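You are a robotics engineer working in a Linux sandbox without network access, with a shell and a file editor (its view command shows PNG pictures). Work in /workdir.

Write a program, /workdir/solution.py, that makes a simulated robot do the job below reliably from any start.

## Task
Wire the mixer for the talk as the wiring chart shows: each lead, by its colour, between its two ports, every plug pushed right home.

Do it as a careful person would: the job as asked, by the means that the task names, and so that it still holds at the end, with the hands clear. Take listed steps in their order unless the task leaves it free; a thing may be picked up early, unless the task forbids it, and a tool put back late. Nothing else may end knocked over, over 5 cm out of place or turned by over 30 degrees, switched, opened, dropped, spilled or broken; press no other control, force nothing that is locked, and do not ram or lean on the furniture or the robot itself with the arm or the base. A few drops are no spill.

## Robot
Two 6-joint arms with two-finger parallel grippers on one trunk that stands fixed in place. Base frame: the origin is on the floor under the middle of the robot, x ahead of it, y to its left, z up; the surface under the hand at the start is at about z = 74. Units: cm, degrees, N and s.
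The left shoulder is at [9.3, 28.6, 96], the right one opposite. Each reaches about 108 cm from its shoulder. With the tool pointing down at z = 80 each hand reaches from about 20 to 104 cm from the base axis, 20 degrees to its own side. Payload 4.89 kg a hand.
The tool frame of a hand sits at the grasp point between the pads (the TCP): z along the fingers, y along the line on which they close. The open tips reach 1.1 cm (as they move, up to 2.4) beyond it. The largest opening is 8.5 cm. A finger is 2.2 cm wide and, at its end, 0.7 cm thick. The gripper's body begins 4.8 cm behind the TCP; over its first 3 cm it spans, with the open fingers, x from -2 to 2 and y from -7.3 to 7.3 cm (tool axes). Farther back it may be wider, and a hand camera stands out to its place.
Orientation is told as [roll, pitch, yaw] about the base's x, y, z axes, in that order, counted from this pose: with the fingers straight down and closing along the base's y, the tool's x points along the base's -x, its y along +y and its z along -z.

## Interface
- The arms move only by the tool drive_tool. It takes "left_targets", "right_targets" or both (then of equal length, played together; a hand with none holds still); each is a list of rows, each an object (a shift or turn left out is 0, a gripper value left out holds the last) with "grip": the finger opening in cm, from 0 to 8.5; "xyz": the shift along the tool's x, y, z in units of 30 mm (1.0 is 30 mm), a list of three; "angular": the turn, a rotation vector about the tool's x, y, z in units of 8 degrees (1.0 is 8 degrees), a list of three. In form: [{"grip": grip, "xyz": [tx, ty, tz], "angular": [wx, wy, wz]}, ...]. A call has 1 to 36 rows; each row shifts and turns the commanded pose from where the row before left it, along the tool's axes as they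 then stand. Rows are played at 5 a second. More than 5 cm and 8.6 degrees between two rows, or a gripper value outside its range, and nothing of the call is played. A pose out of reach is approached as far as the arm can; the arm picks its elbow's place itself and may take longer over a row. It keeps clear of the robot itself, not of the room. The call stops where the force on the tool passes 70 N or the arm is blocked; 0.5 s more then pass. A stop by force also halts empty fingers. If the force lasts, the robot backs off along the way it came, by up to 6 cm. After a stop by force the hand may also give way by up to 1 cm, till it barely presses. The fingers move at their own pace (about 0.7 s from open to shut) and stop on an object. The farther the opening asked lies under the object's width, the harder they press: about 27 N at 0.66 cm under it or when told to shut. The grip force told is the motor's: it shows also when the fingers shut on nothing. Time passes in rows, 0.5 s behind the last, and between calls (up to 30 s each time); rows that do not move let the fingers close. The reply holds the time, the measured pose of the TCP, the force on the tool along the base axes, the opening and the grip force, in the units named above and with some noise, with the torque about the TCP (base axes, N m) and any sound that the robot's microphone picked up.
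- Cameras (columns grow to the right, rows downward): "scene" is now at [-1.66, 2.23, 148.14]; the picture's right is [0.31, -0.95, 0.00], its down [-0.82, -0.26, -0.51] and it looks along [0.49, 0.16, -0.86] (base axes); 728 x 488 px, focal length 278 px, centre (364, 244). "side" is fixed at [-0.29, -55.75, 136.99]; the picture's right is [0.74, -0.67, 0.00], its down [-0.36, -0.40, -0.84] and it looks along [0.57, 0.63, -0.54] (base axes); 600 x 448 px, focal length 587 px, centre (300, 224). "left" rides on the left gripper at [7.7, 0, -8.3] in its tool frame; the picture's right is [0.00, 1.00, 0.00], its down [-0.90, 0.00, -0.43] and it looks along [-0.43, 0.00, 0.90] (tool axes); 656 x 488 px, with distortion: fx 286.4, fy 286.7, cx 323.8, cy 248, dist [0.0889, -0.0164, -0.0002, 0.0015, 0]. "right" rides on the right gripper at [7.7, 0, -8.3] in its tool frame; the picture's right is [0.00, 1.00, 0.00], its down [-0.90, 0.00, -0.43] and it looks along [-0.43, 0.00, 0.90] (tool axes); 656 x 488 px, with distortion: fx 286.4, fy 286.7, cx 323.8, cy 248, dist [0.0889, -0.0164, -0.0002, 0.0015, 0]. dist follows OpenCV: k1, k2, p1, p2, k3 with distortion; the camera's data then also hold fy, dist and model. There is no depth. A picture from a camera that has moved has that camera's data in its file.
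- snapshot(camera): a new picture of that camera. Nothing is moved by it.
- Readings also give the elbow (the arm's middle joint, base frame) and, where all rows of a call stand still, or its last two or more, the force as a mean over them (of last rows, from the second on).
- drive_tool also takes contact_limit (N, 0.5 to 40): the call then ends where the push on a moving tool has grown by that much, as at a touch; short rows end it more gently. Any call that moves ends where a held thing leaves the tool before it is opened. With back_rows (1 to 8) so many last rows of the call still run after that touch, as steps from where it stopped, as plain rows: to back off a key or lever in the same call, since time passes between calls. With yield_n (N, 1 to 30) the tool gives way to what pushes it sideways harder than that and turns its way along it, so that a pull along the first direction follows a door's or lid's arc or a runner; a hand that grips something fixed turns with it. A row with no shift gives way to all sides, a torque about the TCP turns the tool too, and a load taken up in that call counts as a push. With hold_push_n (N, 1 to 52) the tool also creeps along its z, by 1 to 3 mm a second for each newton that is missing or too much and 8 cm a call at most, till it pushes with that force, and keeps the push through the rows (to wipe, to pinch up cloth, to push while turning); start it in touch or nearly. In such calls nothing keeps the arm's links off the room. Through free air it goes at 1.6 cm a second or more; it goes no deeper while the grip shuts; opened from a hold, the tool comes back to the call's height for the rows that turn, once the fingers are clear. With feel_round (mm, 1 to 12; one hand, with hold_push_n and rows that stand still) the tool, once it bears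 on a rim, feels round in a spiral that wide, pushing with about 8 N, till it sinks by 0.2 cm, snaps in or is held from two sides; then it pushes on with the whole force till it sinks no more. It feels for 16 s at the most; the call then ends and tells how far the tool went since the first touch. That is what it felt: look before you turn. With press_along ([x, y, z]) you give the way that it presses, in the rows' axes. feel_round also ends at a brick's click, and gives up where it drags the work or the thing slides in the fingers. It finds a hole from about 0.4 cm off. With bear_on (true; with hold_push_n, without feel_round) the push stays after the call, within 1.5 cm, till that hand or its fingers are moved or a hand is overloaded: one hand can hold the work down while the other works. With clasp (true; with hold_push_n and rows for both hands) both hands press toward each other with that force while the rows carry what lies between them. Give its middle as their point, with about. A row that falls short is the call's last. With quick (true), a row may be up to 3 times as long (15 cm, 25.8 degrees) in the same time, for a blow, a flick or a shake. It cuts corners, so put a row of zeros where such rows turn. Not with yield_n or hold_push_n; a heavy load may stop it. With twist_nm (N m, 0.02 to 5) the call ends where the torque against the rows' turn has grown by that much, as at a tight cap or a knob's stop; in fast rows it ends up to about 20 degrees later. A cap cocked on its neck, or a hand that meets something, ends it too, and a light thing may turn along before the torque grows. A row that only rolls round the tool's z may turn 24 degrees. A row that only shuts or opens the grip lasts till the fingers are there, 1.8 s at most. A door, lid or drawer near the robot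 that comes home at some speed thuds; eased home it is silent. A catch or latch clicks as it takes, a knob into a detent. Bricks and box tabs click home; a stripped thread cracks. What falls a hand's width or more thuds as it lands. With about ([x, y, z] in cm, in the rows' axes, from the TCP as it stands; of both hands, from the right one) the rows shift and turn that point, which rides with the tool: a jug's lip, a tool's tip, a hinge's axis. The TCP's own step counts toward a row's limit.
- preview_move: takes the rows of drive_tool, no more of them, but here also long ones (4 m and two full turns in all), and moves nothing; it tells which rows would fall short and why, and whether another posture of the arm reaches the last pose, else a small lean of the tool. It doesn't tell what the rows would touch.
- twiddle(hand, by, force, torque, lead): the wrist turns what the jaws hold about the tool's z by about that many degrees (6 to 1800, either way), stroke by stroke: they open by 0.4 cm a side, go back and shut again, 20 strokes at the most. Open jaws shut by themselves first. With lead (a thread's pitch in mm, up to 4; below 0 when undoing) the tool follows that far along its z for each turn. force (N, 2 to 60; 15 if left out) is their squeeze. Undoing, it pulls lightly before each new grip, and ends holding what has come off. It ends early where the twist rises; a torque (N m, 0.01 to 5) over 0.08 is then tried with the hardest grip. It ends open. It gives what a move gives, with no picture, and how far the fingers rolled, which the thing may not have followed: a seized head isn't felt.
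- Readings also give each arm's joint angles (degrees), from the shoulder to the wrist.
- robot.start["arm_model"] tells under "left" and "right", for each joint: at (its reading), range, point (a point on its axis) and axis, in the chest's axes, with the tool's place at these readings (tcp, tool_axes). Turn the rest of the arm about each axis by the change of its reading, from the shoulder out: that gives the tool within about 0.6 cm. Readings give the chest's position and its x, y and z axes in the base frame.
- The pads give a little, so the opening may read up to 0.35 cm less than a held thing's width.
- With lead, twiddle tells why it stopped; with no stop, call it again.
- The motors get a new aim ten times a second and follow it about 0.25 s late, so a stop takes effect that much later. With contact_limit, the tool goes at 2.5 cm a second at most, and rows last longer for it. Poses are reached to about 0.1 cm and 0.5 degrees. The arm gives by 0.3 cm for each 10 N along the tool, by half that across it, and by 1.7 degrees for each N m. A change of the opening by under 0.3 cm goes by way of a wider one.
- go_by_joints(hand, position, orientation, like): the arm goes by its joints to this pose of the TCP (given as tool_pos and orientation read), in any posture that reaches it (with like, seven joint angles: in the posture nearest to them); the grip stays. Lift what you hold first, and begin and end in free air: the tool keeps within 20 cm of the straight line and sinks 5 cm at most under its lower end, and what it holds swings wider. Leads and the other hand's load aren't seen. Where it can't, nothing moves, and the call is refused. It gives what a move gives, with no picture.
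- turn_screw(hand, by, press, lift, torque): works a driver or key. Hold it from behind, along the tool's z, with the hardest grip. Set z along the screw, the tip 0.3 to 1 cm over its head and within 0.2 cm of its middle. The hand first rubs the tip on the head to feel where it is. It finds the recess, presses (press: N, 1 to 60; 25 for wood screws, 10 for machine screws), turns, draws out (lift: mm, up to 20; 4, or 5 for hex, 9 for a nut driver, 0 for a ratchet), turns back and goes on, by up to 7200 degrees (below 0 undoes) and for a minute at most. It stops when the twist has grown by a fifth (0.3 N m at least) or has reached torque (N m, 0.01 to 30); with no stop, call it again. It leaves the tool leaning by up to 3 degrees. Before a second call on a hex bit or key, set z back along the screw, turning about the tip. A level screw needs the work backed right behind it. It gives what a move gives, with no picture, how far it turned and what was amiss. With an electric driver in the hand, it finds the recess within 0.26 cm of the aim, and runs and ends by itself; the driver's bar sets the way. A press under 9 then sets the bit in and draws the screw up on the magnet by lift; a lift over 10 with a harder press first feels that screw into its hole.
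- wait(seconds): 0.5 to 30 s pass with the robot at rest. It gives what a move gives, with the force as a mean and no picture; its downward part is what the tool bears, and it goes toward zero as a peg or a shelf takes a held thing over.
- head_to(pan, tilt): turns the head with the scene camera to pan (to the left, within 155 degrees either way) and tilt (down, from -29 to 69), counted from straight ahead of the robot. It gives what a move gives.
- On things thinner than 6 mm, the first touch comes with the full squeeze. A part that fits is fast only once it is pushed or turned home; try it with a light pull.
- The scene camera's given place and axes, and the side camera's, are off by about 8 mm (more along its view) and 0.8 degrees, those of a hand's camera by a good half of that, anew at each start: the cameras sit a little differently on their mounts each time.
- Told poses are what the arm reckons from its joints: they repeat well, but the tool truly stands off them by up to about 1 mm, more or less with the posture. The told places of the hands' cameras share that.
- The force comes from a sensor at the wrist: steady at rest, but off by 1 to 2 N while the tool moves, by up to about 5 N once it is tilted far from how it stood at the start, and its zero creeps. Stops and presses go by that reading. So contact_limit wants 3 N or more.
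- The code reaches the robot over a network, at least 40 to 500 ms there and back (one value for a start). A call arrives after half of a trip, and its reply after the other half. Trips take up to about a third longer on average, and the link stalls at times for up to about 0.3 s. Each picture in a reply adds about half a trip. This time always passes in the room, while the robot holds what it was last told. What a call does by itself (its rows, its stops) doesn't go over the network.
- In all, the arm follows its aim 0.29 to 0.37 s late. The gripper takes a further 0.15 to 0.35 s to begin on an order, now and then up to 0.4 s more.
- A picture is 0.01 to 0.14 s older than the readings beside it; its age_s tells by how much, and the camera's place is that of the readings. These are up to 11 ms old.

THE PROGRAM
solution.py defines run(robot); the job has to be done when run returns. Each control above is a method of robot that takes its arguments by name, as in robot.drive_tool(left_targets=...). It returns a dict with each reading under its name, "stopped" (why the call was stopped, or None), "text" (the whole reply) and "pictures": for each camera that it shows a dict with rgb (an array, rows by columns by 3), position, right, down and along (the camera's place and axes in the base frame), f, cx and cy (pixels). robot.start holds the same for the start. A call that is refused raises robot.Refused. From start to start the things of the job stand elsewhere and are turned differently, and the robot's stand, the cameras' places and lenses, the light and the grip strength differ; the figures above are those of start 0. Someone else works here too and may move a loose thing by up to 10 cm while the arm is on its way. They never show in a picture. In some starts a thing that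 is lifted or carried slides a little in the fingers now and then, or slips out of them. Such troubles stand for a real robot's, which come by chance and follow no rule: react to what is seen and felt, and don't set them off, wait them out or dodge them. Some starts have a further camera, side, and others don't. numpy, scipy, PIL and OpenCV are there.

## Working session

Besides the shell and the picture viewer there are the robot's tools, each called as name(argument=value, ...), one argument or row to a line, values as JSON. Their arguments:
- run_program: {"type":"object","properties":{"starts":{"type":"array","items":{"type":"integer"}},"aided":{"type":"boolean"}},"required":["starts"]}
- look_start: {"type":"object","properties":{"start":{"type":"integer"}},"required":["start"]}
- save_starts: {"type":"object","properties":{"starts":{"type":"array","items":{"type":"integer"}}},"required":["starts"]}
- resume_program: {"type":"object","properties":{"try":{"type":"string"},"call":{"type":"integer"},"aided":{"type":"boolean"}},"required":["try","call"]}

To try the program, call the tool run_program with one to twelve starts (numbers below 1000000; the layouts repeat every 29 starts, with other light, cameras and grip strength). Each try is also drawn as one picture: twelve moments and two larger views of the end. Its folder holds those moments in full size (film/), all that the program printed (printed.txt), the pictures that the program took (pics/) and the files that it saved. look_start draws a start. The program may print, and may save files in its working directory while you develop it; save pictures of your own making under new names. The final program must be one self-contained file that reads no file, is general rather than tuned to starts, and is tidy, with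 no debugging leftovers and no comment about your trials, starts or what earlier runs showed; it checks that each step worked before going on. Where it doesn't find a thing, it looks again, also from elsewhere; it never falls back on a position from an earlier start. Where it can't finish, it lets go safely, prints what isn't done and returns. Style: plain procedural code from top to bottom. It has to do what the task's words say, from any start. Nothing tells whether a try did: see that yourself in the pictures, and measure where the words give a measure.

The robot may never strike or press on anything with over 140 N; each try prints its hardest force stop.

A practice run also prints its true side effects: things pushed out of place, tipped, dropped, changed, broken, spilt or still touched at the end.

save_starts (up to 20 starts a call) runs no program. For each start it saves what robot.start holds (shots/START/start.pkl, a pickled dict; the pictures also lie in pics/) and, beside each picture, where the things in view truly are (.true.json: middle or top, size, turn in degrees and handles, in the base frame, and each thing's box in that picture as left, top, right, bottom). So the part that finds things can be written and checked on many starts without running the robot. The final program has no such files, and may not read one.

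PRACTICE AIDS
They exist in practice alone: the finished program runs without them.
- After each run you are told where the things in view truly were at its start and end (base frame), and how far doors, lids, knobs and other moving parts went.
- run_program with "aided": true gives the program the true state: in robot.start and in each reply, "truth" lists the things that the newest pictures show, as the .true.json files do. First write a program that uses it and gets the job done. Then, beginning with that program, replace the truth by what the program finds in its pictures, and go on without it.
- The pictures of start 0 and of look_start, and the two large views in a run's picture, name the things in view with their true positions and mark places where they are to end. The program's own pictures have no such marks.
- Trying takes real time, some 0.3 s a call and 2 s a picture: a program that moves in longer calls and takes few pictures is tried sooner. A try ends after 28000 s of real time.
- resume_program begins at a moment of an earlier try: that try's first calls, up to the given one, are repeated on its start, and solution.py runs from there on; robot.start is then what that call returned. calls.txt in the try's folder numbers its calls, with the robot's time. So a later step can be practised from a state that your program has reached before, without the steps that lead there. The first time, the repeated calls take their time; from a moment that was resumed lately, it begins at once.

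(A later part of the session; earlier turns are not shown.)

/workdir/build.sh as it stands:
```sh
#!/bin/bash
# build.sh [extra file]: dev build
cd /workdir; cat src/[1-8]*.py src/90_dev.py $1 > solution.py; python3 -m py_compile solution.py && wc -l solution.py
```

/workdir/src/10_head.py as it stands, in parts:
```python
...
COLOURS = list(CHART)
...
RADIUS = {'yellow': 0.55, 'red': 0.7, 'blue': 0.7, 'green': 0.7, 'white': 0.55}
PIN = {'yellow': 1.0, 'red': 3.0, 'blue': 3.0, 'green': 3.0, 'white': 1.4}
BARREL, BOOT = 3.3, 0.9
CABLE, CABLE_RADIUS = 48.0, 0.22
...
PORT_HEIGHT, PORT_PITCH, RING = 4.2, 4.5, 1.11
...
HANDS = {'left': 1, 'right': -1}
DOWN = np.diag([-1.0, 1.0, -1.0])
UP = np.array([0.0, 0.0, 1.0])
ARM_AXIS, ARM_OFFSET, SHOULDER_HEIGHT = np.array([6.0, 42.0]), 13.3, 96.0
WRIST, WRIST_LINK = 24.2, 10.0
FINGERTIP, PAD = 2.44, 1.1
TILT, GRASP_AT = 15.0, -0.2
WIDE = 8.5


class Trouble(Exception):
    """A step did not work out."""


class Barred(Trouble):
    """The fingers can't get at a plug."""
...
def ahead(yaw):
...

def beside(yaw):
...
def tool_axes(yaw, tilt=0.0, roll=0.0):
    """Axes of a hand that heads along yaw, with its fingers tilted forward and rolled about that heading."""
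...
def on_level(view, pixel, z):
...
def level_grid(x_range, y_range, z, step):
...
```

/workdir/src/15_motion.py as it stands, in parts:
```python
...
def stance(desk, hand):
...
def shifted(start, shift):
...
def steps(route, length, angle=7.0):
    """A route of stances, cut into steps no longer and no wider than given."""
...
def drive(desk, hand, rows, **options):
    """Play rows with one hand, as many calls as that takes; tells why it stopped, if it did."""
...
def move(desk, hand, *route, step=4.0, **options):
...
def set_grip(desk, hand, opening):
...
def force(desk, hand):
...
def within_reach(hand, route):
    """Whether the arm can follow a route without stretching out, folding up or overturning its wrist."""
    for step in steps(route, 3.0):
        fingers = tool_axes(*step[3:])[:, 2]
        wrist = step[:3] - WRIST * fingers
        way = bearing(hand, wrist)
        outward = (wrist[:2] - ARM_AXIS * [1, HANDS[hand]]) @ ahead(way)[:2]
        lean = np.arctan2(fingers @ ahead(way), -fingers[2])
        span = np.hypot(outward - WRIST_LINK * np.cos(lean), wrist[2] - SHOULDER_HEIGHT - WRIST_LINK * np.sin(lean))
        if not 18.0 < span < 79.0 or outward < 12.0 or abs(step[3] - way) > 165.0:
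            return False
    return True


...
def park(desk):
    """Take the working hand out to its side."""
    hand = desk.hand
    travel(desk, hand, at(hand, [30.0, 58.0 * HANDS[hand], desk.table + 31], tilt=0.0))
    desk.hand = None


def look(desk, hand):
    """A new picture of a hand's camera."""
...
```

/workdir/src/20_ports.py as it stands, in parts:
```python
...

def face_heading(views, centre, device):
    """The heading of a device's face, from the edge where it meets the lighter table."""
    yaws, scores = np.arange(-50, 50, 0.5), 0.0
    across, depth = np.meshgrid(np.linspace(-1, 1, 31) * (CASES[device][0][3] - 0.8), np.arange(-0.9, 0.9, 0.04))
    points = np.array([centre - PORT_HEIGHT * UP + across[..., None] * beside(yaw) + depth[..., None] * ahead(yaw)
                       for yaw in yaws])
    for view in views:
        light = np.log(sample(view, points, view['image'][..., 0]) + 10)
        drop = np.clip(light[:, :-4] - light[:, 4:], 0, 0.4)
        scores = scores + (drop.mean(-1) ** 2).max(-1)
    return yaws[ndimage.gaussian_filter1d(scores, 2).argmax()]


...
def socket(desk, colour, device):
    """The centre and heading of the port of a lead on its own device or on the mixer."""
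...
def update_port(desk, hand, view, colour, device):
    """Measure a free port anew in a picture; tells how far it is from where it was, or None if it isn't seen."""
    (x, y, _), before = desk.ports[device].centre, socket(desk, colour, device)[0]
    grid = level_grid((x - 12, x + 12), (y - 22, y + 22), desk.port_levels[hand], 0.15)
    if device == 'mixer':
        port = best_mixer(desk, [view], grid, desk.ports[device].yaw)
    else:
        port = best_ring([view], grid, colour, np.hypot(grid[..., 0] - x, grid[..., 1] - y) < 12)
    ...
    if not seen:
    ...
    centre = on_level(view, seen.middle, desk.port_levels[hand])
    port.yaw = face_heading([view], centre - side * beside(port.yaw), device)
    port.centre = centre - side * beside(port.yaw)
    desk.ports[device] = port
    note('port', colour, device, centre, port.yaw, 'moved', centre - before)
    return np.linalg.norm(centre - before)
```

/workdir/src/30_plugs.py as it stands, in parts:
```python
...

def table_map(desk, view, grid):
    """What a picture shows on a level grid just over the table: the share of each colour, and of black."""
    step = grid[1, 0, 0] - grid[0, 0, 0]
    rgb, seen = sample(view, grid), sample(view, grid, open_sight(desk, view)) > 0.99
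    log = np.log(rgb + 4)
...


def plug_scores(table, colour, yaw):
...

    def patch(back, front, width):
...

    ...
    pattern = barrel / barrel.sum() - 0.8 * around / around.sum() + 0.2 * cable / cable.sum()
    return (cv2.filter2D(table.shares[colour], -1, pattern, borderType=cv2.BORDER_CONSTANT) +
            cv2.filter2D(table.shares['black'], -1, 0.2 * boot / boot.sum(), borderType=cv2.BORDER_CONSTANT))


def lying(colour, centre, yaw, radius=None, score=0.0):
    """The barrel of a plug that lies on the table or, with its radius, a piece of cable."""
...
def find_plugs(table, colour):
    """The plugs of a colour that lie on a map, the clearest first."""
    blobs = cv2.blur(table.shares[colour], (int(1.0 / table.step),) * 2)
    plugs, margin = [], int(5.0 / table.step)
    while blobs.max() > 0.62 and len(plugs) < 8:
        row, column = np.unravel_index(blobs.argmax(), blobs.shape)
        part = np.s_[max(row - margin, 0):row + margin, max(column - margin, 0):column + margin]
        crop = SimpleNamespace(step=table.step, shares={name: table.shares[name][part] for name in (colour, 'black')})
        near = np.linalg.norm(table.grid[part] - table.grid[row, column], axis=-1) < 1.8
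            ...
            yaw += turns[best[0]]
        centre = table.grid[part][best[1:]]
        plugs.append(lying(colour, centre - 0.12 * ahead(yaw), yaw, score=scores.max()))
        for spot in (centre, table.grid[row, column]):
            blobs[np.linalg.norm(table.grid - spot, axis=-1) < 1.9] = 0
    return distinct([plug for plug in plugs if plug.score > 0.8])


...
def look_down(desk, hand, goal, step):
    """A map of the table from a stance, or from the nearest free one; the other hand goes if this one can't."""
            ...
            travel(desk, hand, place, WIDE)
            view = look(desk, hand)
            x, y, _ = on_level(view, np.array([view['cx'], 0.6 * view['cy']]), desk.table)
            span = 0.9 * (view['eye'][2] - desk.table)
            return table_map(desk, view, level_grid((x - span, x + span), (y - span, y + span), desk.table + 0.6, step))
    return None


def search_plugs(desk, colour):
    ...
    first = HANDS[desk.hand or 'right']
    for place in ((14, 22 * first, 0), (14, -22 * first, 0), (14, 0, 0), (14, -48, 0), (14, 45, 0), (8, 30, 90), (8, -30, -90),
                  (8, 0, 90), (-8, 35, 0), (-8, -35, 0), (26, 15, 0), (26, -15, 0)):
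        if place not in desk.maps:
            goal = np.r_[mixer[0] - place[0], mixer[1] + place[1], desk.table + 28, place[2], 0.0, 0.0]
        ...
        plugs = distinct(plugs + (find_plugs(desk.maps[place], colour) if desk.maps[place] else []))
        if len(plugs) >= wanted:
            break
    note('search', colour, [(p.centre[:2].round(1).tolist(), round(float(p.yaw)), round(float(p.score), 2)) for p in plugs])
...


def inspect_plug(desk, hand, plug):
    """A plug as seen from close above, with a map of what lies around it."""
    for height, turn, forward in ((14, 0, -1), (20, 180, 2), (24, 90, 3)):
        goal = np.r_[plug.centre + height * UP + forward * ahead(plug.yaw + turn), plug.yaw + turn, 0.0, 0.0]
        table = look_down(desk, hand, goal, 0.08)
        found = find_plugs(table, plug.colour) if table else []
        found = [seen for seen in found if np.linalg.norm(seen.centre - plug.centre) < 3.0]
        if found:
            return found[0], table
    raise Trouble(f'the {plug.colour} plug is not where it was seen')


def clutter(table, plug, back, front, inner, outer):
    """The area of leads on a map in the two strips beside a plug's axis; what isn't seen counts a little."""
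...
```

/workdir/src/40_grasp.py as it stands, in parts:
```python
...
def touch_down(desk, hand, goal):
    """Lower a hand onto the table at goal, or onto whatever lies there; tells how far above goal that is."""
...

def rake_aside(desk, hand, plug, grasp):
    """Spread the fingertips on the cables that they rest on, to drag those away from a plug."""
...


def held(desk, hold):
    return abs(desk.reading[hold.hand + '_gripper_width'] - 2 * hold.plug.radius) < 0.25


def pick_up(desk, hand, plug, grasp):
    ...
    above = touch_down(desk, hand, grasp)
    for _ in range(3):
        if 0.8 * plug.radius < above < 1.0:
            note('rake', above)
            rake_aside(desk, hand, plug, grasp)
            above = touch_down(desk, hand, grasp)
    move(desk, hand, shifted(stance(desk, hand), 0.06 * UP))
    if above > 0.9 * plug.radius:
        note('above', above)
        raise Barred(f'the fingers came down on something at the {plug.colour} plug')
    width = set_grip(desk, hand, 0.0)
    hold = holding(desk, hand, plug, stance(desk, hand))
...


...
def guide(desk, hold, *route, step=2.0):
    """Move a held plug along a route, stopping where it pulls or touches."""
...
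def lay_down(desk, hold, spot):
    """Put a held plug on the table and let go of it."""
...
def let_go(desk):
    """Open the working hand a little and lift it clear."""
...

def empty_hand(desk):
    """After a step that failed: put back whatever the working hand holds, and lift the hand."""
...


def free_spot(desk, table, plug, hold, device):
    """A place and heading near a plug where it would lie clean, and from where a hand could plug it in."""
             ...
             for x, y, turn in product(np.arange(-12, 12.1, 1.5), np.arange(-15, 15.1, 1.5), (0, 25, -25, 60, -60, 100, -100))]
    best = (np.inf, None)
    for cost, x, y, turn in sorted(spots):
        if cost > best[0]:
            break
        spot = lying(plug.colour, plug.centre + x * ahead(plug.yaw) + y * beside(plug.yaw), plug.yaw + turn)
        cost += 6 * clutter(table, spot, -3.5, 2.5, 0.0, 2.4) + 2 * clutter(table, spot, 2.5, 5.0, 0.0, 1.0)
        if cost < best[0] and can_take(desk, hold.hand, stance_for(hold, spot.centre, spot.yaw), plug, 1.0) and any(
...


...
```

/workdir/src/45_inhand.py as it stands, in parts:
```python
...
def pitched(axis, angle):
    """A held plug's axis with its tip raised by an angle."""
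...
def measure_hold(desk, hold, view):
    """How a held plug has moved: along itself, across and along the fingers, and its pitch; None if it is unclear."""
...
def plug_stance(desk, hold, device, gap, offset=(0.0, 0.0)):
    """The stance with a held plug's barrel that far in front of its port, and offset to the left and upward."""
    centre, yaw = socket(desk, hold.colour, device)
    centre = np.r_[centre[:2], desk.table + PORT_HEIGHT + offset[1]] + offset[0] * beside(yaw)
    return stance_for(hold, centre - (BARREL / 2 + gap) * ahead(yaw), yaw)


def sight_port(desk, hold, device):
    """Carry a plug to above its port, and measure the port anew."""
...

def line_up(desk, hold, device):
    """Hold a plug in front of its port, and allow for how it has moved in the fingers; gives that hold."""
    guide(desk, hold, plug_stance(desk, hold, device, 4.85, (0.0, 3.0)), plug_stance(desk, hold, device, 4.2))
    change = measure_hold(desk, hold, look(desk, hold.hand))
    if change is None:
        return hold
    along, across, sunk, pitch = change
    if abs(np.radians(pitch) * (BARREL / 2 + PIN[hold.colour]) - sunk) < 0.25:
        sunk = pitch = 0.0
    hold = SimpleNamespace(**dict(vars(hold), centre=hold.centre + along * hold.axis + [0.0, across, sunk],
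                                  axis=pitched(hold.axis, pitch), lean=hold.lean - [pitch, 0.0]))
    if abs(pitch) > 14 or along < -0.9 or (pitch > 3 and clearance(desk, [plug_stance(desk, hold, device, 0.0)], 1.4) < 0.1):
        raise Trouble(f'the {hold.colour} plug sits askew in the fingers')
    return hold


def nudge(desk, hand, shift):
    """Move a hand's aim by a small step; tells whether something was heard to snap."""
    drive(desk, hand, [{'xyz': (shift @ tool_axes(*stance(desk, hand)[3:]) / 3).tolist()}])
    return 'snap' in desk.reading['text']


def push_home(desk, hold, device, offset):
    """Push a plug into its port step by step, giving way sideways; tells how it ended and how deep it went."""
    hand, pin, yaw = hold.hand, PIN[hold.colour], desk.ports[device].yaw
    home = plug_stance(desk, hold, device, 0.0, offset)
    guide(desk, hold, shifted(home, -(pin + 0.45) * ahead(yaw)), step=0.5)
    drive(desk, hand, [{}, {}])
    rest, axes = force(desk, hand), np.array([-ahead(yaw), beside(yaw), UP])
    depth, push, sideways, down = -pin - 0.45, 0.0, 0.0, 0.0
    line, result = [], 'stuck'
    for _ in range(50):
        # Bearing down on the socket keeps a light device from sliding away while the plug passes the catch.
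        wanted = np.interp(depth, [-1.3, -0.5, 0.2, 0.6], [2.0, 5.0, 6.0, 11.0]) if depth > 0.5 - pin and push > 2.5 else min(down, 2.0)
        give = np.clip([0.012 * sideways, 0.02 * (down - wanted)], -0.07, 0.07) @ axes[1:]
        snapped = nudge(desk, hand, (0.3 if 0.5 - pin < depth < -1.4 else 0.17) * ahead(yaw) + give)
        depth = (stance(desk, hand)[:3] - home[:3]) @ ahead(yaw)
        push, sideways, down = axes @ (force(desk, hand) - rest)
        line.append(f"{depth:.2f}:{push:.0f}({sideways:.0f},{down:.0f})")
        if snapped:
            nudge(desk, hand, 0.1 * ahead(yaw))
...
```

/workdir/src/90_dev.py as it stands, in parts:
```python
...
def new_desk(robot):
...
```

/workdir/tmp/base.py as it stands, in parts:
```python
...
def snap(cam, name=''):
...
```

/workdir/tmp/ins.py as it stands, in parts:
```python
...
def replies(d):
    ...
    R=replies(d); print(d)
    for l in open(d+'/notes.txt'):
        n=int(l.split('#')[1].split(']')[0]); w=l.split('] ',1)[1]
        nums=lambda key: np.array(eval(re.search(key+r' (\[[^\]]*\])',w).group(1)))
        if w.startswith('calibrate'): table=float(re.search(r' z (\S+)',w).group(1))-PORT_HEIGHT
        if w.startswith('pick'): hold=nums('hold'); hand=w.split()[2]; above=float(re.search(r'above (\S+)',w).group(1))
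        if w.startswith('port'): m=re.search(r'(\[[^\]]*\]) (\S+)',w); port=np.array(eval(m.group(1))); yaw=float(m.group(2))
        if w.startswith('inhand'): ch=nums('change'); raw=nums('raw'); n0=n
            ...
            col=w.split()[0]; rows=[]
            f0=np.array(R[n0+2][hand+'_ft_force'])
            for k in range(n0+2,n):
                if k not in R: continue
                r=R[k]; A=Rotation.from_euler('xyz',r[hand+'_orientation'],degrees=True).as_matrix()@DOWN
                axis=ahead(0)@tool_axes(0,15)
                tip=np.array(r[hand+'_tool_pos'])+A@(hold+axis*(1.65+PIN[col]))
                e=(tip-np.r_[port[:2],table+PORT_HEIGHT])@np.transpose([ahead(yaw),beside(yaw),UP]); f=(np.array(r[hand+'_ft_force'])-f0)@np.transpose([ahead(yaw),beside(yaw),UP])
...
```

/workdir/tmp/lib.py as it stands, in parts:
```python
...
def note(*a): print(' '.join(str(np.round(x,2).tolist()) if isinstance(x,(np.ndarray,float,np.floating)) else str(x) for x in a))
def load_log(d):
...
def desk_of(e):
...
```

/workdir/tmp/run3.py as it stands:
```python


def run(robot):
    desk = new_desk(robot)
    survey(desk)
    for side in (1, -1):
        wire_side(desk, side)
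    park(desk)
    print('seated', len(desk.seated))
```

View /workdir/tmp/a.png

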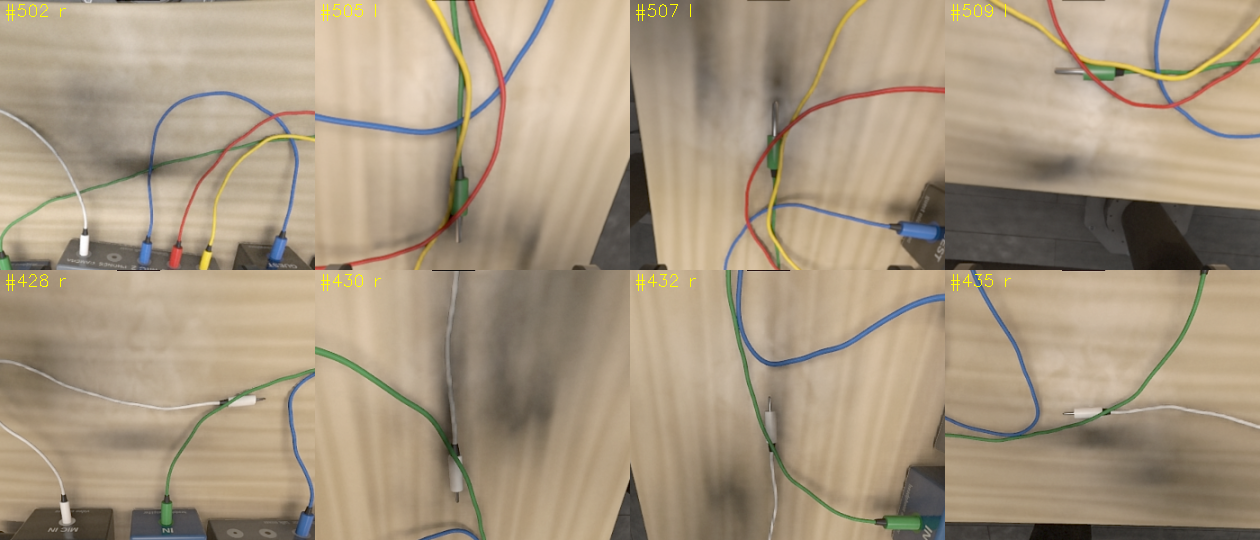

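```bash
cd /workdir && cat > tmp/tq.py <<'EOF'
__name__='x'
exec(open('tmp/ins.py').read())
for d in sys.argv[1:]:
    R=replies(d); print(d)
    for l in open(d+'/notes.txt'):
        n=int(l.split('#')[1].split(']')[0]); w=l.split('] ',1)[1]
        nums=lambda key: np.array(eval(re.search(key+r' (\[[^\]]*\])',w).group(1)))
        if w.startswith('pick'): hold=nums('hold'); hand=w.split()[2]
        if w.startswith('port'): m=re.search(r'(\[[^\]]*\]) (\S+)',w); port=np.array(eval(m.group(1))); yaw=float(m.group(2))
        if w.startswith('inhand'): ch=nums('change'); n0=n
        if ' home ' in w or ' stuck ' in w:
            col=w.split()[0]; out=[]
            f0=np.array(R[n0+2][hand+'_ft_force']); t0=np.array(R[n0+2][hand+'_wrist_torque'])
            B=np.transpose([ahead(yaw),beside(yaw),UP])
            for k in range(n-(16 if 'stuck' in w else 8),n):
                r=R[k]; p=np.array(r[hand+'_tool_pos']); A=Rotation.from_euler('xyz',r[hand+'_orientation'],degrees=True).as_matrix()@DOWN
                arm=A@(hold+(ahead(0)@tool_axes(0,15))*(1.65+PIN[col]*(0.5 if PIN[col]>2 else 0.7)))
                f=np.array(r[hand+'_ft_force'])-f0; t=np.array(r[hand+'_wrist_torque'])-t0-np.cross(arm/100,f)
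                t=t@B; out.append(f'{-(f@B)[0]:.0f}:{100*t[1]:.0f},{100*t[2]:.0f}')
            print(col[:3],hand[0],'pitch',ch[3],' '.join(out))
EOF
python3 tmp/tq.py runs/009_start89 runs/009_start87 runs/009_start59
```

```text
runs/009_start89
blu l pitch 1.18 7:1,4 10:1,1 12:-11,2 10:-14,4 9:-5,-1 9:0,1 9:1,2 9:8,4
red l pitch 1.63 5:-0,1 8:4,1 10:0,3 9:-5,-2 9:-4,3 9:6,2 9:-10,4 9:-2,6
yel l pitch -8.27 1:-7,3 0:1,-1 1:-3,2 2:1,2 5:-6,-0 7:-7,2 9:-4,2 9:-18,-2 10:-18,-0 12:-13,5 11:-13,-2 12:-19,-2 14:-8,1 13:-15,1 14:-14,2 10:-7,2
yel l pitch -2.58 -0:0,6 2:1,8 5:-1,4 7:-15,-4 8:-12,3 10:-10,4 9:-6,4 9:-6,4
red l pitch 0.73 5:-7,7 7:-8,5 10:-5,5 12:-5,1 9:3,4 9:-4,2 9:-4,2 9:1,7
blu r pitch 0.91 7:1,-3 10:4,-1 8:11,-3 9:1,-3 9:7,-7 9:4,-7 9:10,-2 10:9,-1
gre r pitch 0.32 8:-10,1 10:-6,8 10:-15,5 10:-6,3 9:-3,1 9:2,6 10:-8,3 9:-4,1
whi r pitch -0.48 3:-9,3 5:-8,4 3:-4,1 5:-3,3 8:-6,1 11:1,-3 9:1,1 9:7,-1
whi r pitch -3.07 3:8,3 4:5,2 3:3,2 8:4,-1 9:4,-5 13:1,2 14:-2,2 14:-11,4
gre l pitch 0.45 6:-10,-0 9:-4,-2 10:-9,-2 9:-4,-3 9:-8,-2 9:4,-1 9:6,2 9:-4,0
runs/009_start87
blu l pitch 1.42 8:-2,1 10:-5,-2 9:-4,-1 9:-9,-1 9:1,-1 9:-9,-4 9:-0,-4 9:0,0
yel l pitch 0.53 2:-5,-2 3:-2,-3 5:0,-2 6:-1,-4 9:-2,-0 12:1,-5 8:9,-3 11:6,-4
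yel l pitch 0.32 1:2,0 2:1,3 4:2,0 7:-5,-0 9:4,-3 11:-5,-0 9:-3,4 9:-6,-0
red l pitch 1.2 7:4,1 10:-5,2 9:-1,-1 10:-8,0 9:-6,3 9:-8,2 9:4,-1 9:2,1
blu r pitch 1.84 13:-17,0 16:-27,3 18:-23,5 15:-29,6 13:-20,5 13:-22,6 14:-24,6 14:-28,5
whi r pitch 0.47 4:2,-1 3:-1,-0 5:-5,1 8:-7,0 9:-1,-1 12:-5,-2 9:-6,-0 11:-2,-2
gre r pitch -1.94 12:-21,-4 12:-19,-13 14:-21,-14 13:-24,-19 12:-21,-15 12:-24,-18 12:-15,-15 13:-14,-17
whi r pitch -0.11 3:8,0 3:-2,0 4:0,-2 7:4,-1 9:1,-1 11:-2,1 9:5,-0 9:5,-4
gre l pitch 0.92 8:-4,1 10:-5,5 9:-2,2 9:-5,-1 9:-5,0 10:-9,2 10:-8,-2 9:-10,5
runs/009_start59
blu l pitch -3.63 9:-29,7 13:-31,5 14:-26,3 15:-22,3 11:-22,2 11:-18,5 10:-13,0 10:-14,2
yel l pitch 0.22 0:-7,3 2:-2,-1 4:-3,2 6:-4,-1 7:-3,0 11:-4,3 9:-4,2 9:-7,1
red l pitch 0.96 7:-3,7 10:-2,4 9:4,3 9:1,1 8:6,4 9:4,2 9:1,2 9:2,4
yel l pitch 0.2 -0:7,2 2:2,1 4:1,-2 5:-1,0 7:-4,-1 11:-2,0 13:-2,-1 9:-4,-1
red r pitch 0.62 6:-6,-1 9:-6,-1 9:-12,-0 10:-13,0 9:2,-4 9:0,-6 9:-1,0 9:1,-2
blu r pitch 1.06 5:-8,-0 8:-10,-4 10:-12,-5 9:-11,-2 9:-7,-1 9:-13,2 9:-6,-1 10:-10,-1
whi r pitch -0.34 2:-10,-1 3:-6,-1 2:6,2 3:4,1 7:-5,3 10:1,2 11:9,-7 8:1,-1
gre r pitch 0.71 7:1,-6 9:4,-7 10:-3,-3 9:-1,-2 9:-6,-5 8:6,-7 9:-0,-6 9:-2,-5
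whi r pitch -0.18 4:-15,-2 5:-12,-1 3:-1,-7 7:-24,-3 9:-11,-2 10:-16,-1 13:-12,2 10:-16,2
```

```bash
cd /workdir && python3 - <<'EOF'
def edit(f,*pairs):
    s=open(f).read()
    for a,b in pairs:
        assert s.count(a)==1,(f,a,s.count(a))
        s=s.replace(a,b)
    open(f,'w').write(s)
edit('src/10_head.py',
 ("TILT, GRASP_AT = 15.0, -0.2","TILT, GRASP_AT, SAG = 15.0, -0.2, 0.14"),
 ("WRIST, WRIST_LINK = 24.2, 10.0","WRIST, WRIST_LINK, CAMERA = 24.2, 10.0, np.array([8.3, 0.0, -10.0])\nPARKING, PARKED_SHOULDER = np.array([30.0, 58.0]), np.array([22.6, 32.8])"))
edit('src/15_motion.py',
 ('''    """Whether the arm can follow a route without stretching out, folding up or overturning its wrist."""
    for step in steps(route, 3.0):
        fingers = tool_axes(*step[3:])[:, 2]
        wrist = step[:3] - WRIST * fingers
''','''    """Whether an arm can follow a route without stretching out, folding up, overturning or meeting the parked one."""
    for step in steps(route, 3.0):
        axes = tool_axes(*step[3:])
        fingers = axes[:, 2]
        wrist = step[:3] - WRIST * fingers
        parts = np.array([step[:3], step[:3] + axes @ CAMERA, wrist])[:, :2] * [1, -HANDS[hand]]
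        if min(np.linalg.norm(parts - PARKED_SHOULDER, axis=1).min(), np.linalg.norm(parts - PARKING, axis=1).min() - 4) < 12.5:
            return False
'''),
 ("[30.0, 58.0 * HANDS[hand], desk.table + 31]","np.r_[PARKING * [1, HANDS[hand]], desk.table + 31]"))
edit('src/20_ports.py',
 ('''def face_heading(views, centre, device):
    """The heading of a device's face, from the edge where it meets the lighter table."""
    yaws, scores = np.arange(-50, 50, 0.5), 0.0
''','''def face_heading(views, centre, device, likely=0.0, spread=50.0):
    """The heading of a device's face, from the edge where it meets the lighter table."""
    yaws, scores = np.arange(likely - spread, likely + spread, 0.5), 0.0
'''),
 ("    port.yaw = face_heading([view], centre - side * beside(port.yaw), device)\n",
  "    moved = np.linalg.norm(centre - before)\n    port.yaw = face_heading([view], centre - side * beside(port.yaw), device, desk.ports[device].yaw, min(7 + 8 * moved, 40))\n"),
 ("    return np.linalg.norm(centre - before)\n","    return moved\n"))
edit('src/30_plugs.py',
 ('''    return (cv2.filter2D(table.shares[colour], -1, pattern, borderType=cv2.BORDER_CONSTANT) +
            cv2.filter2D(table.shares['black'], -1, 0.2 * boot / boot.sum(), borderType=cv2.BORDER_CONSTANT))
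''','''    boot = 0.2 * boot / boot.sum()
    covered = 0.45 * (barrel / barrel.sum() + boot)
    return sum(cv2.filter2D(share, -1, kernel, borderType=cv2.BORDER_CONSTANT)
               for share, kernel in ((table.own, pattern), (table.black, boot), (table.others, covered)))
'''),
 ('''    blobs = cv2.blur(table.shares[colour], (int(1.0 / table.step),) * 2)
    plugs, margin = [], int(5.0 / table.step)
    while blobs.max() > 0.62 and len(plugs) < 8:
''','''    own = table.shares[colour]
    others = (1 - own) * np.max([table.shares[lead] for lead in COLOURS if lead != colour], 0)
    blobs = cv2.blur(own, (int(1.0 / table.step),) * 2)
    plugs, margin = [], int(5.0 / table.step)
    while blobs.max() > 0.58 and len(plugs) < 10:
'''),
 ("crop = SimpleNamespace(step=table.step, shares={name: table.shares[name][part] for name in (colour, 'black')})",
  "crop = SimpleNamespace(step=table.step, own=own[part], others=others[part], black=table.shares['black'][part])"),
 ("if plug.score > 0.8])","if plug.score > 0.7])"),
 ('''    for place in ((14, 22 * first, 0), (14, -22 * first, 0), (14, 0, 0), (14, -48, 0), (14, 45, 0), (8, 30, 90), (8, -30, -90),
                  (8, 0, 90), (-8, 35, 0), (-8, -35, 0), (26, 15, 0), (26, -15, 0)):
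''','''    places = ((14, 22 * first, 0), (14, -22 * first, 0), (14, 0, 0), (14, -48, 0), (14, 45, 0), (8, 30, 90), (8, -30, -90),
              (8, 0, 90), (-8, 35, 0), (-8, -35, 0), (26, 15, 0), (26, -15, 0))
    for count, place in enumerate(places):
'''),
 ("        if len(plugs) >= wanted:\n","        if len(plugs) >= wanted and plugs[wanted - 1].score > 1.0 - 0.04 * count:\n"),
 ('''    for height, turn, forward in ((14, 0, -1), (20, 180, 2), (24, 90, 3)):
        goal = np.r_[plug.centre + height * UP + forward * ahead(plug.yaw + turn), plug.yaw + turn, 0.0, 0.0]
        table = look_down(desk, hand, goal, 0.08)
        found = find_plugs(table, plug.colour) if table else []
        found = [seen for seen in found if np.linalg.norm(seen.centre - plug.centre) < 3.0]
        if found:
            return found[0], table
    raise Trouble(f'the {plug.colour} plug is not where it was seen')
''','''    found = []
    for height, turn, forward in ((14, 0, -1), (18, 90, 2), (18, -90, 2)):
        goal = np.r_[plug.centre + height * UP + forward * ahead(plug.yaw + turn), plug.yaw + turn, 0.0, 0.0]
        table = look_down(desk, hand, goal, 0.08)
        found += [(seen, table) for seen in (find_plugs(table, plug.colour) if table else [])
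                  if np.linalg.norm(seen.centre - plug.centre) < 3.0]
        if any(seen.score > 0.88 for seen, _ in found):
            break
    if not found:
        raise Trouble(f'the {plug.colour} plug is not where it was seen')
    return max(found, key=lambda pair: pair[0].score)
'''),
 ('''            view = look(desk, hand)
            x, y, _ = on_level(view, np.array([view['cx'], 0.6 * view['cy']]), desk.table)
            span = 0.9 * (view['eye'][2] - desk.table)
            return table_map(desk, view, level_grid((x - span, x + span), (y - span, y + span), desk.table + 0.6, step))
''','''            return table_map(desk, look(desk, hand), step)
'''),
 ('''def table_map(desk, view, grid):
    """What a picture shows on a level grid just over the table: the share of each colour, and of black."""
    step = grid[1, 0, 0] - grid[0, 0, 0]
''','''def table_map(desk, view, step, height=0.6):
    """What a picture shows on a level grid over the table: the share of each colour, and of black."""
    x, y, _ = on_level(view, np.array([view['cx'], 0.6 * view['cy']]), desk.table)
    span = max(0.9 * (view['eye'][2] - desk.table), 16.0)
    grid = level_grid((x - span, x + span), (y - span, y + span), desk.table + height, step)
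'''))
s=open('src/40_grasp.py').read()
a=s.index('def rake_aside'); b=s.index('def held')
s=s[:a]+s[b:]
a=s.index('def empty_hand'); b=s.index('def free_spot')
s=s[:a]+s[b:]
s+='''

def empty_hand(desk, device):
    """After a step that failed: lay down whatever the working hand holds, and lift the hand."""
    hold, desk.maps = desk.hold, {}
    if hold and held(desk, hold):
        here = stance(desk, hold.hand)
        below = lying(hold.colour, np.r_[here[0] - 4, here[1], desk.table], here[3] - hold.turn)
        spot = free_spot(desk, table_map(desk, look(desk, hold.hand), 0.12), below, hold, device)
        try:
            return lay_down(desk, hold, spot or hold.plug)
        except Trouble:
            here = stance(desk, hold.hand)
            touch_down(desk, hold.hand, shifted(here, (desk.table + FINGERTIP - here[2]) * UP))
    if desk.hand and stance(desk, desk.hand)[2] < desk.table + 18:
        let_go(desk)
    desk.hold = None
'''
open('src/40_grasp.py','w').write(s)
edit('src/40_grasp.py',
 ('''    for _ in range(3):
        if 0.8 * plug.radius < above < 1.0:
            note('rake', above)
            rake_aside(desk, hand, plug, grasp)
            above = touch_down(desk, hand, grasp)
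    move(desk, hand, shifted(stance(desk, hand), 0.06 * UP))
    if above > 0.9 * plug.radius:
        note('above', above)
        raise Barred(f'the fingers came down on something at the {plug.colour} plug')
''','''    # Fingers that rest on a cable are lifted off it, so that they don't wedge it as they shut.
    gap = above + 0.06 if above < 0.12 else max(above + 0.15, 0.55)
    if gap > 1.15 * plug.radius:
        note('above', above)
        raise Barred(f'the fingers came down on something at the {plug.colour} plug')
    move(desk, hand, shifted(stance(desk, hand), (gap - above) * UP))
'''),
 ('''    best = (np.inf, None)
    for cost, x, y, turn in sorted(spots):
''','''    anchors = [socket(desk, *end)[0] - 6 * ahead(0) for end in desk.seated if end[0] == plug.colour]
    best = (np.inf, None)
    for cost, x, y, turn in sorted(spots):
'''),
 ('''        cost += 6 * clutter(''','''        if any(np.linalg.norm(spot.centre - 3 * ahead(spot.yaw) - anchor) > CABLE - 4 for anchor in anchors):
            continue
        cost += 6 * clutter('''))
edit('src/60_main.py',("empty_hand(desk)","empty_hand(desk, device)"))
s=open('src/45_inhand.py').read()
s=s[:s.index('def line_up')].replace("desk.table + PORT_HEIGHT + offset[1]]","desk.table + PORT_HEIGHT + SAG + offset[1]]")
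s+='''def line_up(desk, hold, device):
    """Hold a plug in front of its port, and allow for how it has moved in the fingers; gives that hold."""
    guide(desk, hold, plug_stance(desk, hold, device, 4.85, (0.0, 3.0)), plug_stance(desk, hold, device, 4.2))
    change = measure_hold(desk, hold, look(desk, hold.hand))
    if change is None:
        return hold
    along, across, sunk, pitch = change - np.clip(change, [0, 0, -0.07, -1.2], [0, 0, 0.07, 1.2])
    hold = SimpleNamespace(**dict(vars(hold), centre=hold.centre + along * hold.axis + [0.0, across, sunk],
                                  axis=pitched(hold.axis, pitch), lean=hold.lean - [pitch, 0.0]))
    if not -8 < pitch < 6 or max(abs(along), abs(sunk)) > 0.6:
        raise Trouble(f'the {hold.colour} plug sits askew in the fingers')
    return hold


def feel(desk, hold, lever):
    """The force on a hand, and the torque in N cm about a point that rides with it."""
    arm = tool_axes(*stance(desk, hold.hand)[3:]) @ lever
    torque = 100 * np.array(desk.reading[hold.hand + '_wrist_torque']) - np.cross(arm, force(desk, hold.hand))
    return np.array([force(desk, hold.hand), torque])


def nudge(desk, hold, shift, turn=np.zeros(3), lever=np.zeros(3)):
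    """Shift a hand's aim a little and turn it about a point; tells whether something was heard to snap."""
    axes = tool_axes(*stance(desk, hold.hand)[3:])
    shift = shift - np.cross(np.radians(turn), axes @ lever)
    drive(desk, hold.hand, [{'xyz': (shift @ axes / 3).tolist(), 'angular': (turn @ axes / 8).tolist()}])
    return 'snap' in desk.reading['text']


def push_home(desk, hold, device, offset):
    """Push a plug into its port step by step, giving way to all sides; tells how it ended and how deep it went."""
    hand, pin, yaw = hold.hand, PIN[hold.colour], desk.ports[device].yaw
    axes = np.array([ahead(yaw), beside(yaw), UP])
    home = plug_stance(desk, hold, device, 0.0, offset)
    tip, lever = (hold.centre + (BARREL / 2 + part * pin) * hold.axis for part in (1.0, 0.6))

    def tip_error():
        now = stance(desk, hand)
        return axes @ (now[:3] + tool_axes(*now[3:]) @ tip - home[:3] - tool_axes(*home[3:]) @ tip)

    guide(desk, hold, shifted(home, -(pin + 0.45) * axes[0]), step=0.5)
    drive(desk, hand, [{}, {}])
    rest = feel(desk, hold, lever)
    line, result = [], 'stuck'
    for _ in range(50):
        depth, aside = tip_error()[0], tip_error()[1:]
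        (pull, sideways, down), twist = (feel(desk, hold, lever) - rest) @ axes.T
        line.append(f"{depth:.2f}:{-pull:.0f}({sideways:.0f},{down:.0f})" + (f'[{aside[0]:.2f},{aside[1]:.2f}]' if depth < 0.3 - pin else f'[{twist[1]:.0f}]' if abs(twist[1]) > 12 else ''))
        if -pull > (6.0 if depth < 0.4 - pin else 9.0 if depth < -1.5 else 28.0) or depth > 1.6 or not held(desk, hold):
            result = 'missed' if depth < max(0.4 - pin, -1.5) else 'stuck'
            break
        step, turn = 0.3 if 0.5 - pin < depth < -1.4 else 0.17, np.zeros(3)
        if depth < 0.15 - pin and -pull < 1.5:
            give = -0.7 * aside
        else:
            # Bearing down on the socket keeps a light device from sliding away while the plug passes the catch.
            wanted = np.interp(depth, [-1.3, -0.5, 0.2, 0.6], [2.0, 7.0, 7.0, 13.0]) if -pull > 4.0 and depth > 0.4 - pin else 1.0
            give = np.array([0.012 * sideways, 0.02 * (down - wanted)])
            step *= 0.3 if wanted - down > 3.0 else 1.0
            turn[1:] = 0.07 * (twist - np.clip(twist, -10, 10))[1:] * (abs(stance(desk, hand) - home)[[4, 3]] < 6)
        if nudge(desk, hold, np.r_[step, np.clip(give, -0.09, 0.09)] @ axes, turn @ axes, lever):
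            nudge(desk, hold, 0.12 * axes[0])
            depth, result = tip_error()[0] - 0.1, 'home'
            line.append(f'{depth:.2f} SNAP {-(feel(desk, hold, lever) - rest)[0] @ axes[0]:.0f}')
            break
    note(hold.colour, device, offset, result, ' '.join(line), 'turned', (stance(desk, hand) - home)[3:])
    for _ in range(5):
        load = axes @ (feel(desk, hold, lever) - rest)[0]
        if np.linalg.norm(load) > 3.0 and result != 'missed':
            nudge(desk, hold, np.clip(load * [0.014, 0.012, 0.02], -0.2, 0.2) @ axes)
    return result, depth


def plug_in(desk, hold, device):
    """Seat a held plug in its port, feeling round for the hole if it misses, and let go of it."""
    hand, colour = hold.hand, hold.colour
    sight_port(desk, hold, device)
    aimed = line_up(desk, hold, device)
    for offset in PROBES:
        result, depth = push_home(desk, aimed, device, offset)
        way = ahead(desk.ports[device].yaw)
        if result == 'home':
            desk.ports[device].centre = desk.ports[device].centre + max(depth - 0.1, 0.0) * way
            desk.seated.add((colour, device))
            set_grip(desk, hand, 2 * RADIUS[colour] + 1.2)
            desk.hold = None
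            move(desk, hand, shifted(stance(desk, hand), 3 * UP - 0.5 * way), shifted(stance(desk, hand), 7 * UP - 2 * way), step=2.0)
            return
        nudge(desk, hold, -(depth + PIN[colour] + 0.6) * way) if result == 'missed' else move(
            desk, hand, shifted(stance(desk, hand), -(depth + PIN[colour] + 0.8) * way), step=0.4)
        if result == 'stuck':
            break
    raise Trouble(f'the {colour} plug did not go home')
'''
open('src/45_inhand.py','w').write(s)
edit('src/10_head.py',("WIDE = 8.5\n","""WIDE = 8.5

# Where the pin feels for a hole, to the left of it and above it as it was seen.
PROBES = [(0.0, 0.0), (0.0, 0.22), (0.0, -0.22), (0.2, 0.1), (-0.2, 0.1), (0.2, -0.12), (-0.2, -0.12),
          (0.0, 0.44), (0.0, -0.44)]
"""))
open('tmp/ed.py','w').write('''def edit(f,*pairs):
    s=open(f).read()
    for a,b in pairs:
        assert s.count(a)==1,(f,a,s.count(a))
        s=s.replace(a,b)
    open(f,'w').write(s)
''')
EOF
./build.sh tmp/run3.py
cat > tmp/t11.py <<'EOF'
exec(open('tmp/lib.py').read())
# plug detection vs truth on all down-looking pictures of runs
good=[];bad=[];miss=0
for d in sys.argv[1:]:
    L=load_log(d)
    for e in L:
        if e['n']<46 or e['reading'][e['cam']+'_gripper_width']<8: continue
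        desk=desk_of(e); v=e['view']; close=v['eye'][2]-74<32
        t=table_map(desk,v,0.08 if close else 0.12)
        T=[x for x in e['truth'] if x['name'].endswith(' plug')]
        for col in COLOURS:
            P=find_plugs(t,col); Tc=[np.array(x['centre']) for x in T if x['name']==col+' plug' and x['centre'][2]<76]
            for p in P:
                mid=p.centre+ahead(p.yaw)*(PIN[col]-BOOT)/2
                dist=min([np.linalg.norm((mid-c)[:2]) for c in Tc]+[99])
                if dist<0.7: good.append(p.score)
                else:
                    bad.append(p.score)
                    if p.score>0.8: print(d[5:],e['n'],col,'close' if close else 'far',p.centre[:2].round(1),round(p.yaw),round(float(p.score),2),'dist',round(dist,1))
print('good',np.histogram(good,[.7,.8,.9,1,1.1,2])[0],'bad',np.histogram(bad,[.7,.8,.9,1,1.1,2])[0])
EOF
time python3 tmp/t11.py runs/009_start59 runs/009_start65 runs/009_start87 runs/009_start89
```

```text
1225 solution.py
009_start59 346 green close [ 34.3 -18.5] 92 0.89 dist 2.2
009_start59 505 green close [41.6 23.6] -106 0.94 dist 2.0
009_start59 515 yellow far [42.1 23.8] 90 0.82 dist 99
009_start59 521 yellow far [42.1 22.7] 88 0.81 dist 99
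009_start59 534 white far [19.5 10.7] 90 0.85 dist 99
009_start59 536 white far [ 19.5 -11.8] -90 0.81 dist 99
009_start59 540 yellow far [42.2 23.6] 90 0.82 dist 99
009_start59 542 yellow far [42.2 23.6] 88 0.8 dist 99
009_start59 560 white far [19.5 10.6] 90 0.87 dist 99
009_start59 562 white far [ 19.5 -11.8] -90 0.81 dist 99
009_start59 573 yellow far [42.1 22.6] 88 0.83 dist 99
009_start59 586 white far [19.5 10.7] 90 0.86 dist 99
009_start59 588 white far [ 19.4 -11.8] -90 0.81 dist 99
009_start59 592 yellow far [42.2 23.5] 90 0.82 dist 99
009_start59 594 yellow far [42.1 23.9] 90 0.82 dist 99
009_start59 599 yellow far [42.1 23. ] 88 0.83 dist 99
009_start59 612 white far [19.4 10.5] 90 0.86 dist 99
009_start59 614 white far [ 19.6 -11.9] -90 0.85 dist 99
009_start59 618 yellow far [42.2 23.6] 90 0.8 dist 99
009_start59 620 yellow far [42.2 23.8] 88 0.81 dist 99
009_start59 625 yellow far [42.2 22.7] 87 0.83 dist 99
009_start59 638 white far [19.6 10.4] 90 0.85 dist 99
009_start59 640 white far [ 19.6 -11.8] -90 0.81 dist 99
009_start65 80 red close [32.4 18.9] -82 0.92 dist 2.0
009_start65 157 yellow close [37.  24.3] 108 0.87 dist 26.8
009_start87 189 white close [19.7 37.5] 88 0.8 dist 11.2
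009_start87 218 white close [19.7 37.7] 87 0.81 dist 11.2
009_start89 51 green close [42.7 16.9] -84 0.85 dist 1.9
009_start89 65 green close [42.7 16.9] -84 0.96 dist 2.0
009_start89 200 white close [25.3 11.6] -94 0.84 dist 21.4
009_start89 260 yellow far [54.2 40.5] 26 0.99 dist 32.4
009_start89 262 yellow close [54.  39.6] 27 0.86 dist 31.3
009_start89 277 yellow far [54.1 40. ] 26 1.05 dist 31.8
009_start89 279 yellow close [53.4 39.3] 33 0.86 dist 31.0
009_start89 294 yellow far [53.9 40.1] 30 0.93 dist 31.8
009_start89 296 yellow close [53.3 39. ] 30 0.85 dist 30.7
009_start89 311 yellow far [53.7 39.7] 27 0.86 dist 31.4
009_start89 313 yellow close [53.2 38.7] 28 0.84 dist 30.3
009_start89 327 yellow close [49.7 45.1] 26 0.81 dist 36.5
009_start89 342 yellow far [46.1 44.9] -142 0.85 dist 36.0
009_start89 391 yellow far [49.5 46.4] 24 0.86 dist 99
009_start89 431 yellow far [49.5 46.4] 24 0.85 dist 99
009_start89 493 yellow far [49.7 46.3] 22 0.84 dist 99
009_start89 538 yellow far [49.8 46.5] 24 0.84 dist 99
009_start89 615 yellow far [49.7 46.4] 24 0.85 dist 99
good [ 24  20  36 102 302] bad [48 39  5  1  0]
real	6m44.617s
user	6m42.465s
sys	0m2.128s
```

```bash
cd /workdir && python3 - <<'EOF'
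exec(open('tmp/ed.py').read())
edit('src/30_plugs.py',
 ('''    boot = 0.2 * boot / boot.sum()
    covered = 0.45 * (barrel / barrel.sum() + boot)
    return sum(cv2.filter2D(share, -1, kernel, borderType=cv2.BORDER_CONSTANT)
               for share, kernel in ((table.own, pattern), (table.black, boot), (table.others, covered)))
''','''    flanks = patch(-end, end, radius + 1.2) - patch(-end, end, radius + 0.5)
    dark = 0.2 * boot / boot.sum() - 0.4 * flanks / flanks.sum()
    return sum(cv2.filter2D(share, -1, kernel, borderType=cv2.BORDER_CONSTANT)
               for share, kernel in ((table.own, pattern), (table.black, dark), (table.others, 0.45 * barrel / barrel.sum())))
'''),
 ('''        centre = table.grid[part][best[1:]]
''','''        centre = table.grid[part][best[1:]]
        along, across = np.moveaxis((table.grid[part] - centre) @ np.transpose([ahead(yaw), beside(yaw)]), -1, 0)
        front, back = (crop.own[(way * along > 2.4) & (abs(across) < 0.3 * abs(along))].sum() * table.step ** 2 for way in (1, -1))
        yaw += 180 * (front > 2.5 * back + 0.3)
'''),
 ("int(5.0 / table.step)","int(7.0 / table.step)"))
EOF
cat > tmp/r1.py <<'EOF'


def run(robot):
    desk = new_desk(robot)
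    print(stance(desk,'left').round(2), force(desk,'left'))
    set_grip(desk,'left',0.0)
    print(desk.reading['stopped'], desk.reading['left_gripper_width'], stance(desk,'left').round(2), force(desk,'left'))
EOF
./build.sh tmp/r1.py; sed -n 285,290p runs/009_start87/calls.txt | cut -c1-200
```

```text
1226 solution.py
285 615.1 s drive_tool
286 618.8 s drive_tool
287 619.9 s drive_tool
288 621.2 s drive_tool
289 622.3 s drive_tool
290 624.0 s drive_tool
```

resume_program(
  try="009_start87",
  call=287,
  aided=true,
)

```text
start 87: the program ran to its end; ended at 621 s after 1 calls; force stops 1, the hardest at 261 N; side effects: none; picture: runs/010_start87/film.png
truly, at the start (base frame, cm): yellow lead middle [47.7, 22.1, 74.3]; yellow plug middle [49.3, 48.4, 74.6], turned 172.0 degrees; yellow plug middle [46.0, -4.2, 74.6], turned 4.0 degrees; red lead middle [33.2, 17.8, 74.4]; red plug middle [39.9, 44.3, 74.7], turned 26.0 degrees; red plug middle [29.3, -9.2, 74.7], turned -175.0 degrees; blue lead middle [50.7, 12.6, 74.3]; blue plug middle [51.1, 40.0, 74.7], turned -160.0 degrees; blue plug middle [50.1, -14.8, 74.7], turned -6.0 degrees; green lead middle [36.5, 15.2, 74.3]; green plug middle [35.0, 41.3, 74.7], turned -34.0 degrees; green plug middle [37.1, -11.4, 74.7], turned 167.0 degrees; white lead middle [37.3, 10.5, 74.3]; white plug middle [30.8, 36.1, 74.6], turned -163.0 degrees; white plug middle [43.1, -15.3, 74.6], turned -165.0 degrees; headphone amplifier middle [59.9, -11.6, 78.5], turned -86.0 degrees
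truly, at the end (base frame, cm): yellow lead middle [43.5, 29.9, 75.0]; yellow plug middle [53.4, 48.2, 78.3], turned -31.0 degrees; yellow plug middle [47.3, 5.0, 74.6], turned 179.0 degrees; red lead middle [27.2, 14.9, 74.4]; red plug middle [32.7, 41.1, 74.7], turned -100.0 degrees; red plug middle [31.1, -11.3, 74.7], turned -152.0 degrees; blue lead middle [47.0, 10.0, 75.1]; blue plug middle [53.7, 26.0, 78.3], turned 32.0 degrees; blue plug middle [49.6, -14.6, 74.7], turned 169.0 degrees; green lead middle [37.1, 12.6, 74.3]; green plug middle [33.3, 37.7, 74.7], turned -69.0 degrees; green plug middle [36.8, -12.6, 74.7], turned -157.0 degrees; white lead middle [36.8, 10.3, 74.3]; white plug middle [30.6, 35.7, 74.6], turned 114.0 degrees; white plug middle [43.1, -15.3, 74.6], turned 13.0 degrees; talk mixer middle [60.5, 8.0, 78.5], turned -88.0 degrees
[ 48.04   7.58  76.72 -69.    -0.1   -0.3 ] [-1.6  0.7  1.4]
stopped in row 1 (left hand): the force on the tool passed its limit at 261 N (the readings are from after the stop); the commanded pose is now the measured one 0.64 [ 49.59   7.68  79.38 -68.97   0.9    2.2 ] [-1.4  0.3  0.9]
```

```bash
cd /workdir && cat > tmp/r1.py <<'EOF'


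def run(robot):
    desk = new_desk(robot)
    move(desk,'left',shifted(stance(desk,'left'),0.32*UP))
    print(stance(desk,'left').round(2), force(desk,'left'))
    look(desk,'left')
    set_grip(desk,'left',0.0)
    print(desk.reading['stopped'], desk.reading['left_gripper_width'], stance(desk,'left').round(2), force(desk,'left'))
    look(desk,'left')
    move(desk,'left',shifted(stance(desk,'left'),4*UP))
    print(desk.reading['stopped'], desk.reading['left_gripper_width'], stance(desk,'left').round(2), force(desk,'left'))
    look(desk,'left')
EOF
./build.sh tmp/r1.py
```

```text
1232 solution.py
```

resume_program(
  try="009_start87",
  call=287,
  aided=true,
)

```text
start 87: the program ran to its end; ended at 625 s after 6 calls; force stops 0; side effects: none; picture: runs/011_start87/film.png
truly, at the start (base frame, cm): yellow lead middle [47.7, 22.1, 74.3]; yellow plug middle [49.3, 48.4, 74.6], turned 172.0 degrees; yellow plug middle [46.0, -4.2, 74.6], turned 4.0 degrees; red lead middle [33.2, 17.8, 74.4]; red plug middle [39.9, 44.3, 74.7], turned 26.0 degrees; red plug middle [29.3, -9.2, 74.7], turned -175.0 degrees; blue lead middle [50.7, 12.6, 74.3]; blue plug middle [51.1, 40.0, 74.7], turned -160.0 degrees; blue plug middle [50.1, -14.8, 74.7], turned -6.0 degrees; green lead middle [36.5, 15.2, 74.3]; green plug middle [35.0, 41.3, 74.7], turned -34.0 degrees; green plug middle [37.1, -11.4, 74.7], turned 167.0 degrees; white lead middle [37.3, 10.5, 74.3]; white plug middle [30.8, 36.1, 74.6], turned -163.0 degrees; white plug middle [43.1, -15.3, 74.6], turned -165.0 degrees; headphone amplifier middle [59.9, -11.6, 78.5], turned -86.0 degrees
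truly, at the end (base frame, cm): yellow lead middle [43.3, 29.6, 75.0]; yellow plug middle [53.4, 48.2, 78.3], turned -31.0 degrees; yellow plug middle [48.9, 5.3, 74.6], turned -166.0 degrees; red lead middle [27.2, 14.9, 74.4]; red plug middle [32.7, 41.1, 74.7], turned -100.0 degrees; red plug middle [31.1, -11.3, 74.7], turned -152.0 degrees; blue lead middle [46.7, 10.4, 75.1]; blue plug middle [53.7, 26.0, 78.3], turned 32.0 degrees; blue plug middle [49.8, -14.0, 74.7], turned 171.0 degrees; green lead middle [37.1, 12.6, 74.3]; green plug middle [33.3, 37.7, 74.7], turned -69.0 degrees; green plug middle [36.8, -12.6, 74.7], turned -157.0 degrees; white lead middle [36.8, 10.3, 74.3]; white plug middle [30.6, 35.7, 74.6], turned 114.0 degrees; white plug middle [43.1, -15.3, 74.6], turned 13.0 degrees; talk mixer middle [60.5, 8.0, 78.5], turned -88.0 degrees
[ 48.06   7.55  77.04 -69.    -0.1   -0.3 ] [-1.3  0.8  0.2]
None 0.0 [ 48.08   7.52  77.51 -69.     0.2   -0.2 ] [-3.4  0.7 11.9]
stopped in row 1 (left hand): the held thing left the tool; the commanded pose is now the measured one 0.0 [ 48.19   7.59  80.54 -69.     0.2    0.  ] [-1.3  1.1  1.1]
```

```bash
cd /workdir && python3 tmp/show.py runs/011_start87 3 2.6 244,180,404,400 2 4 6
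```

```text
(no output)
```

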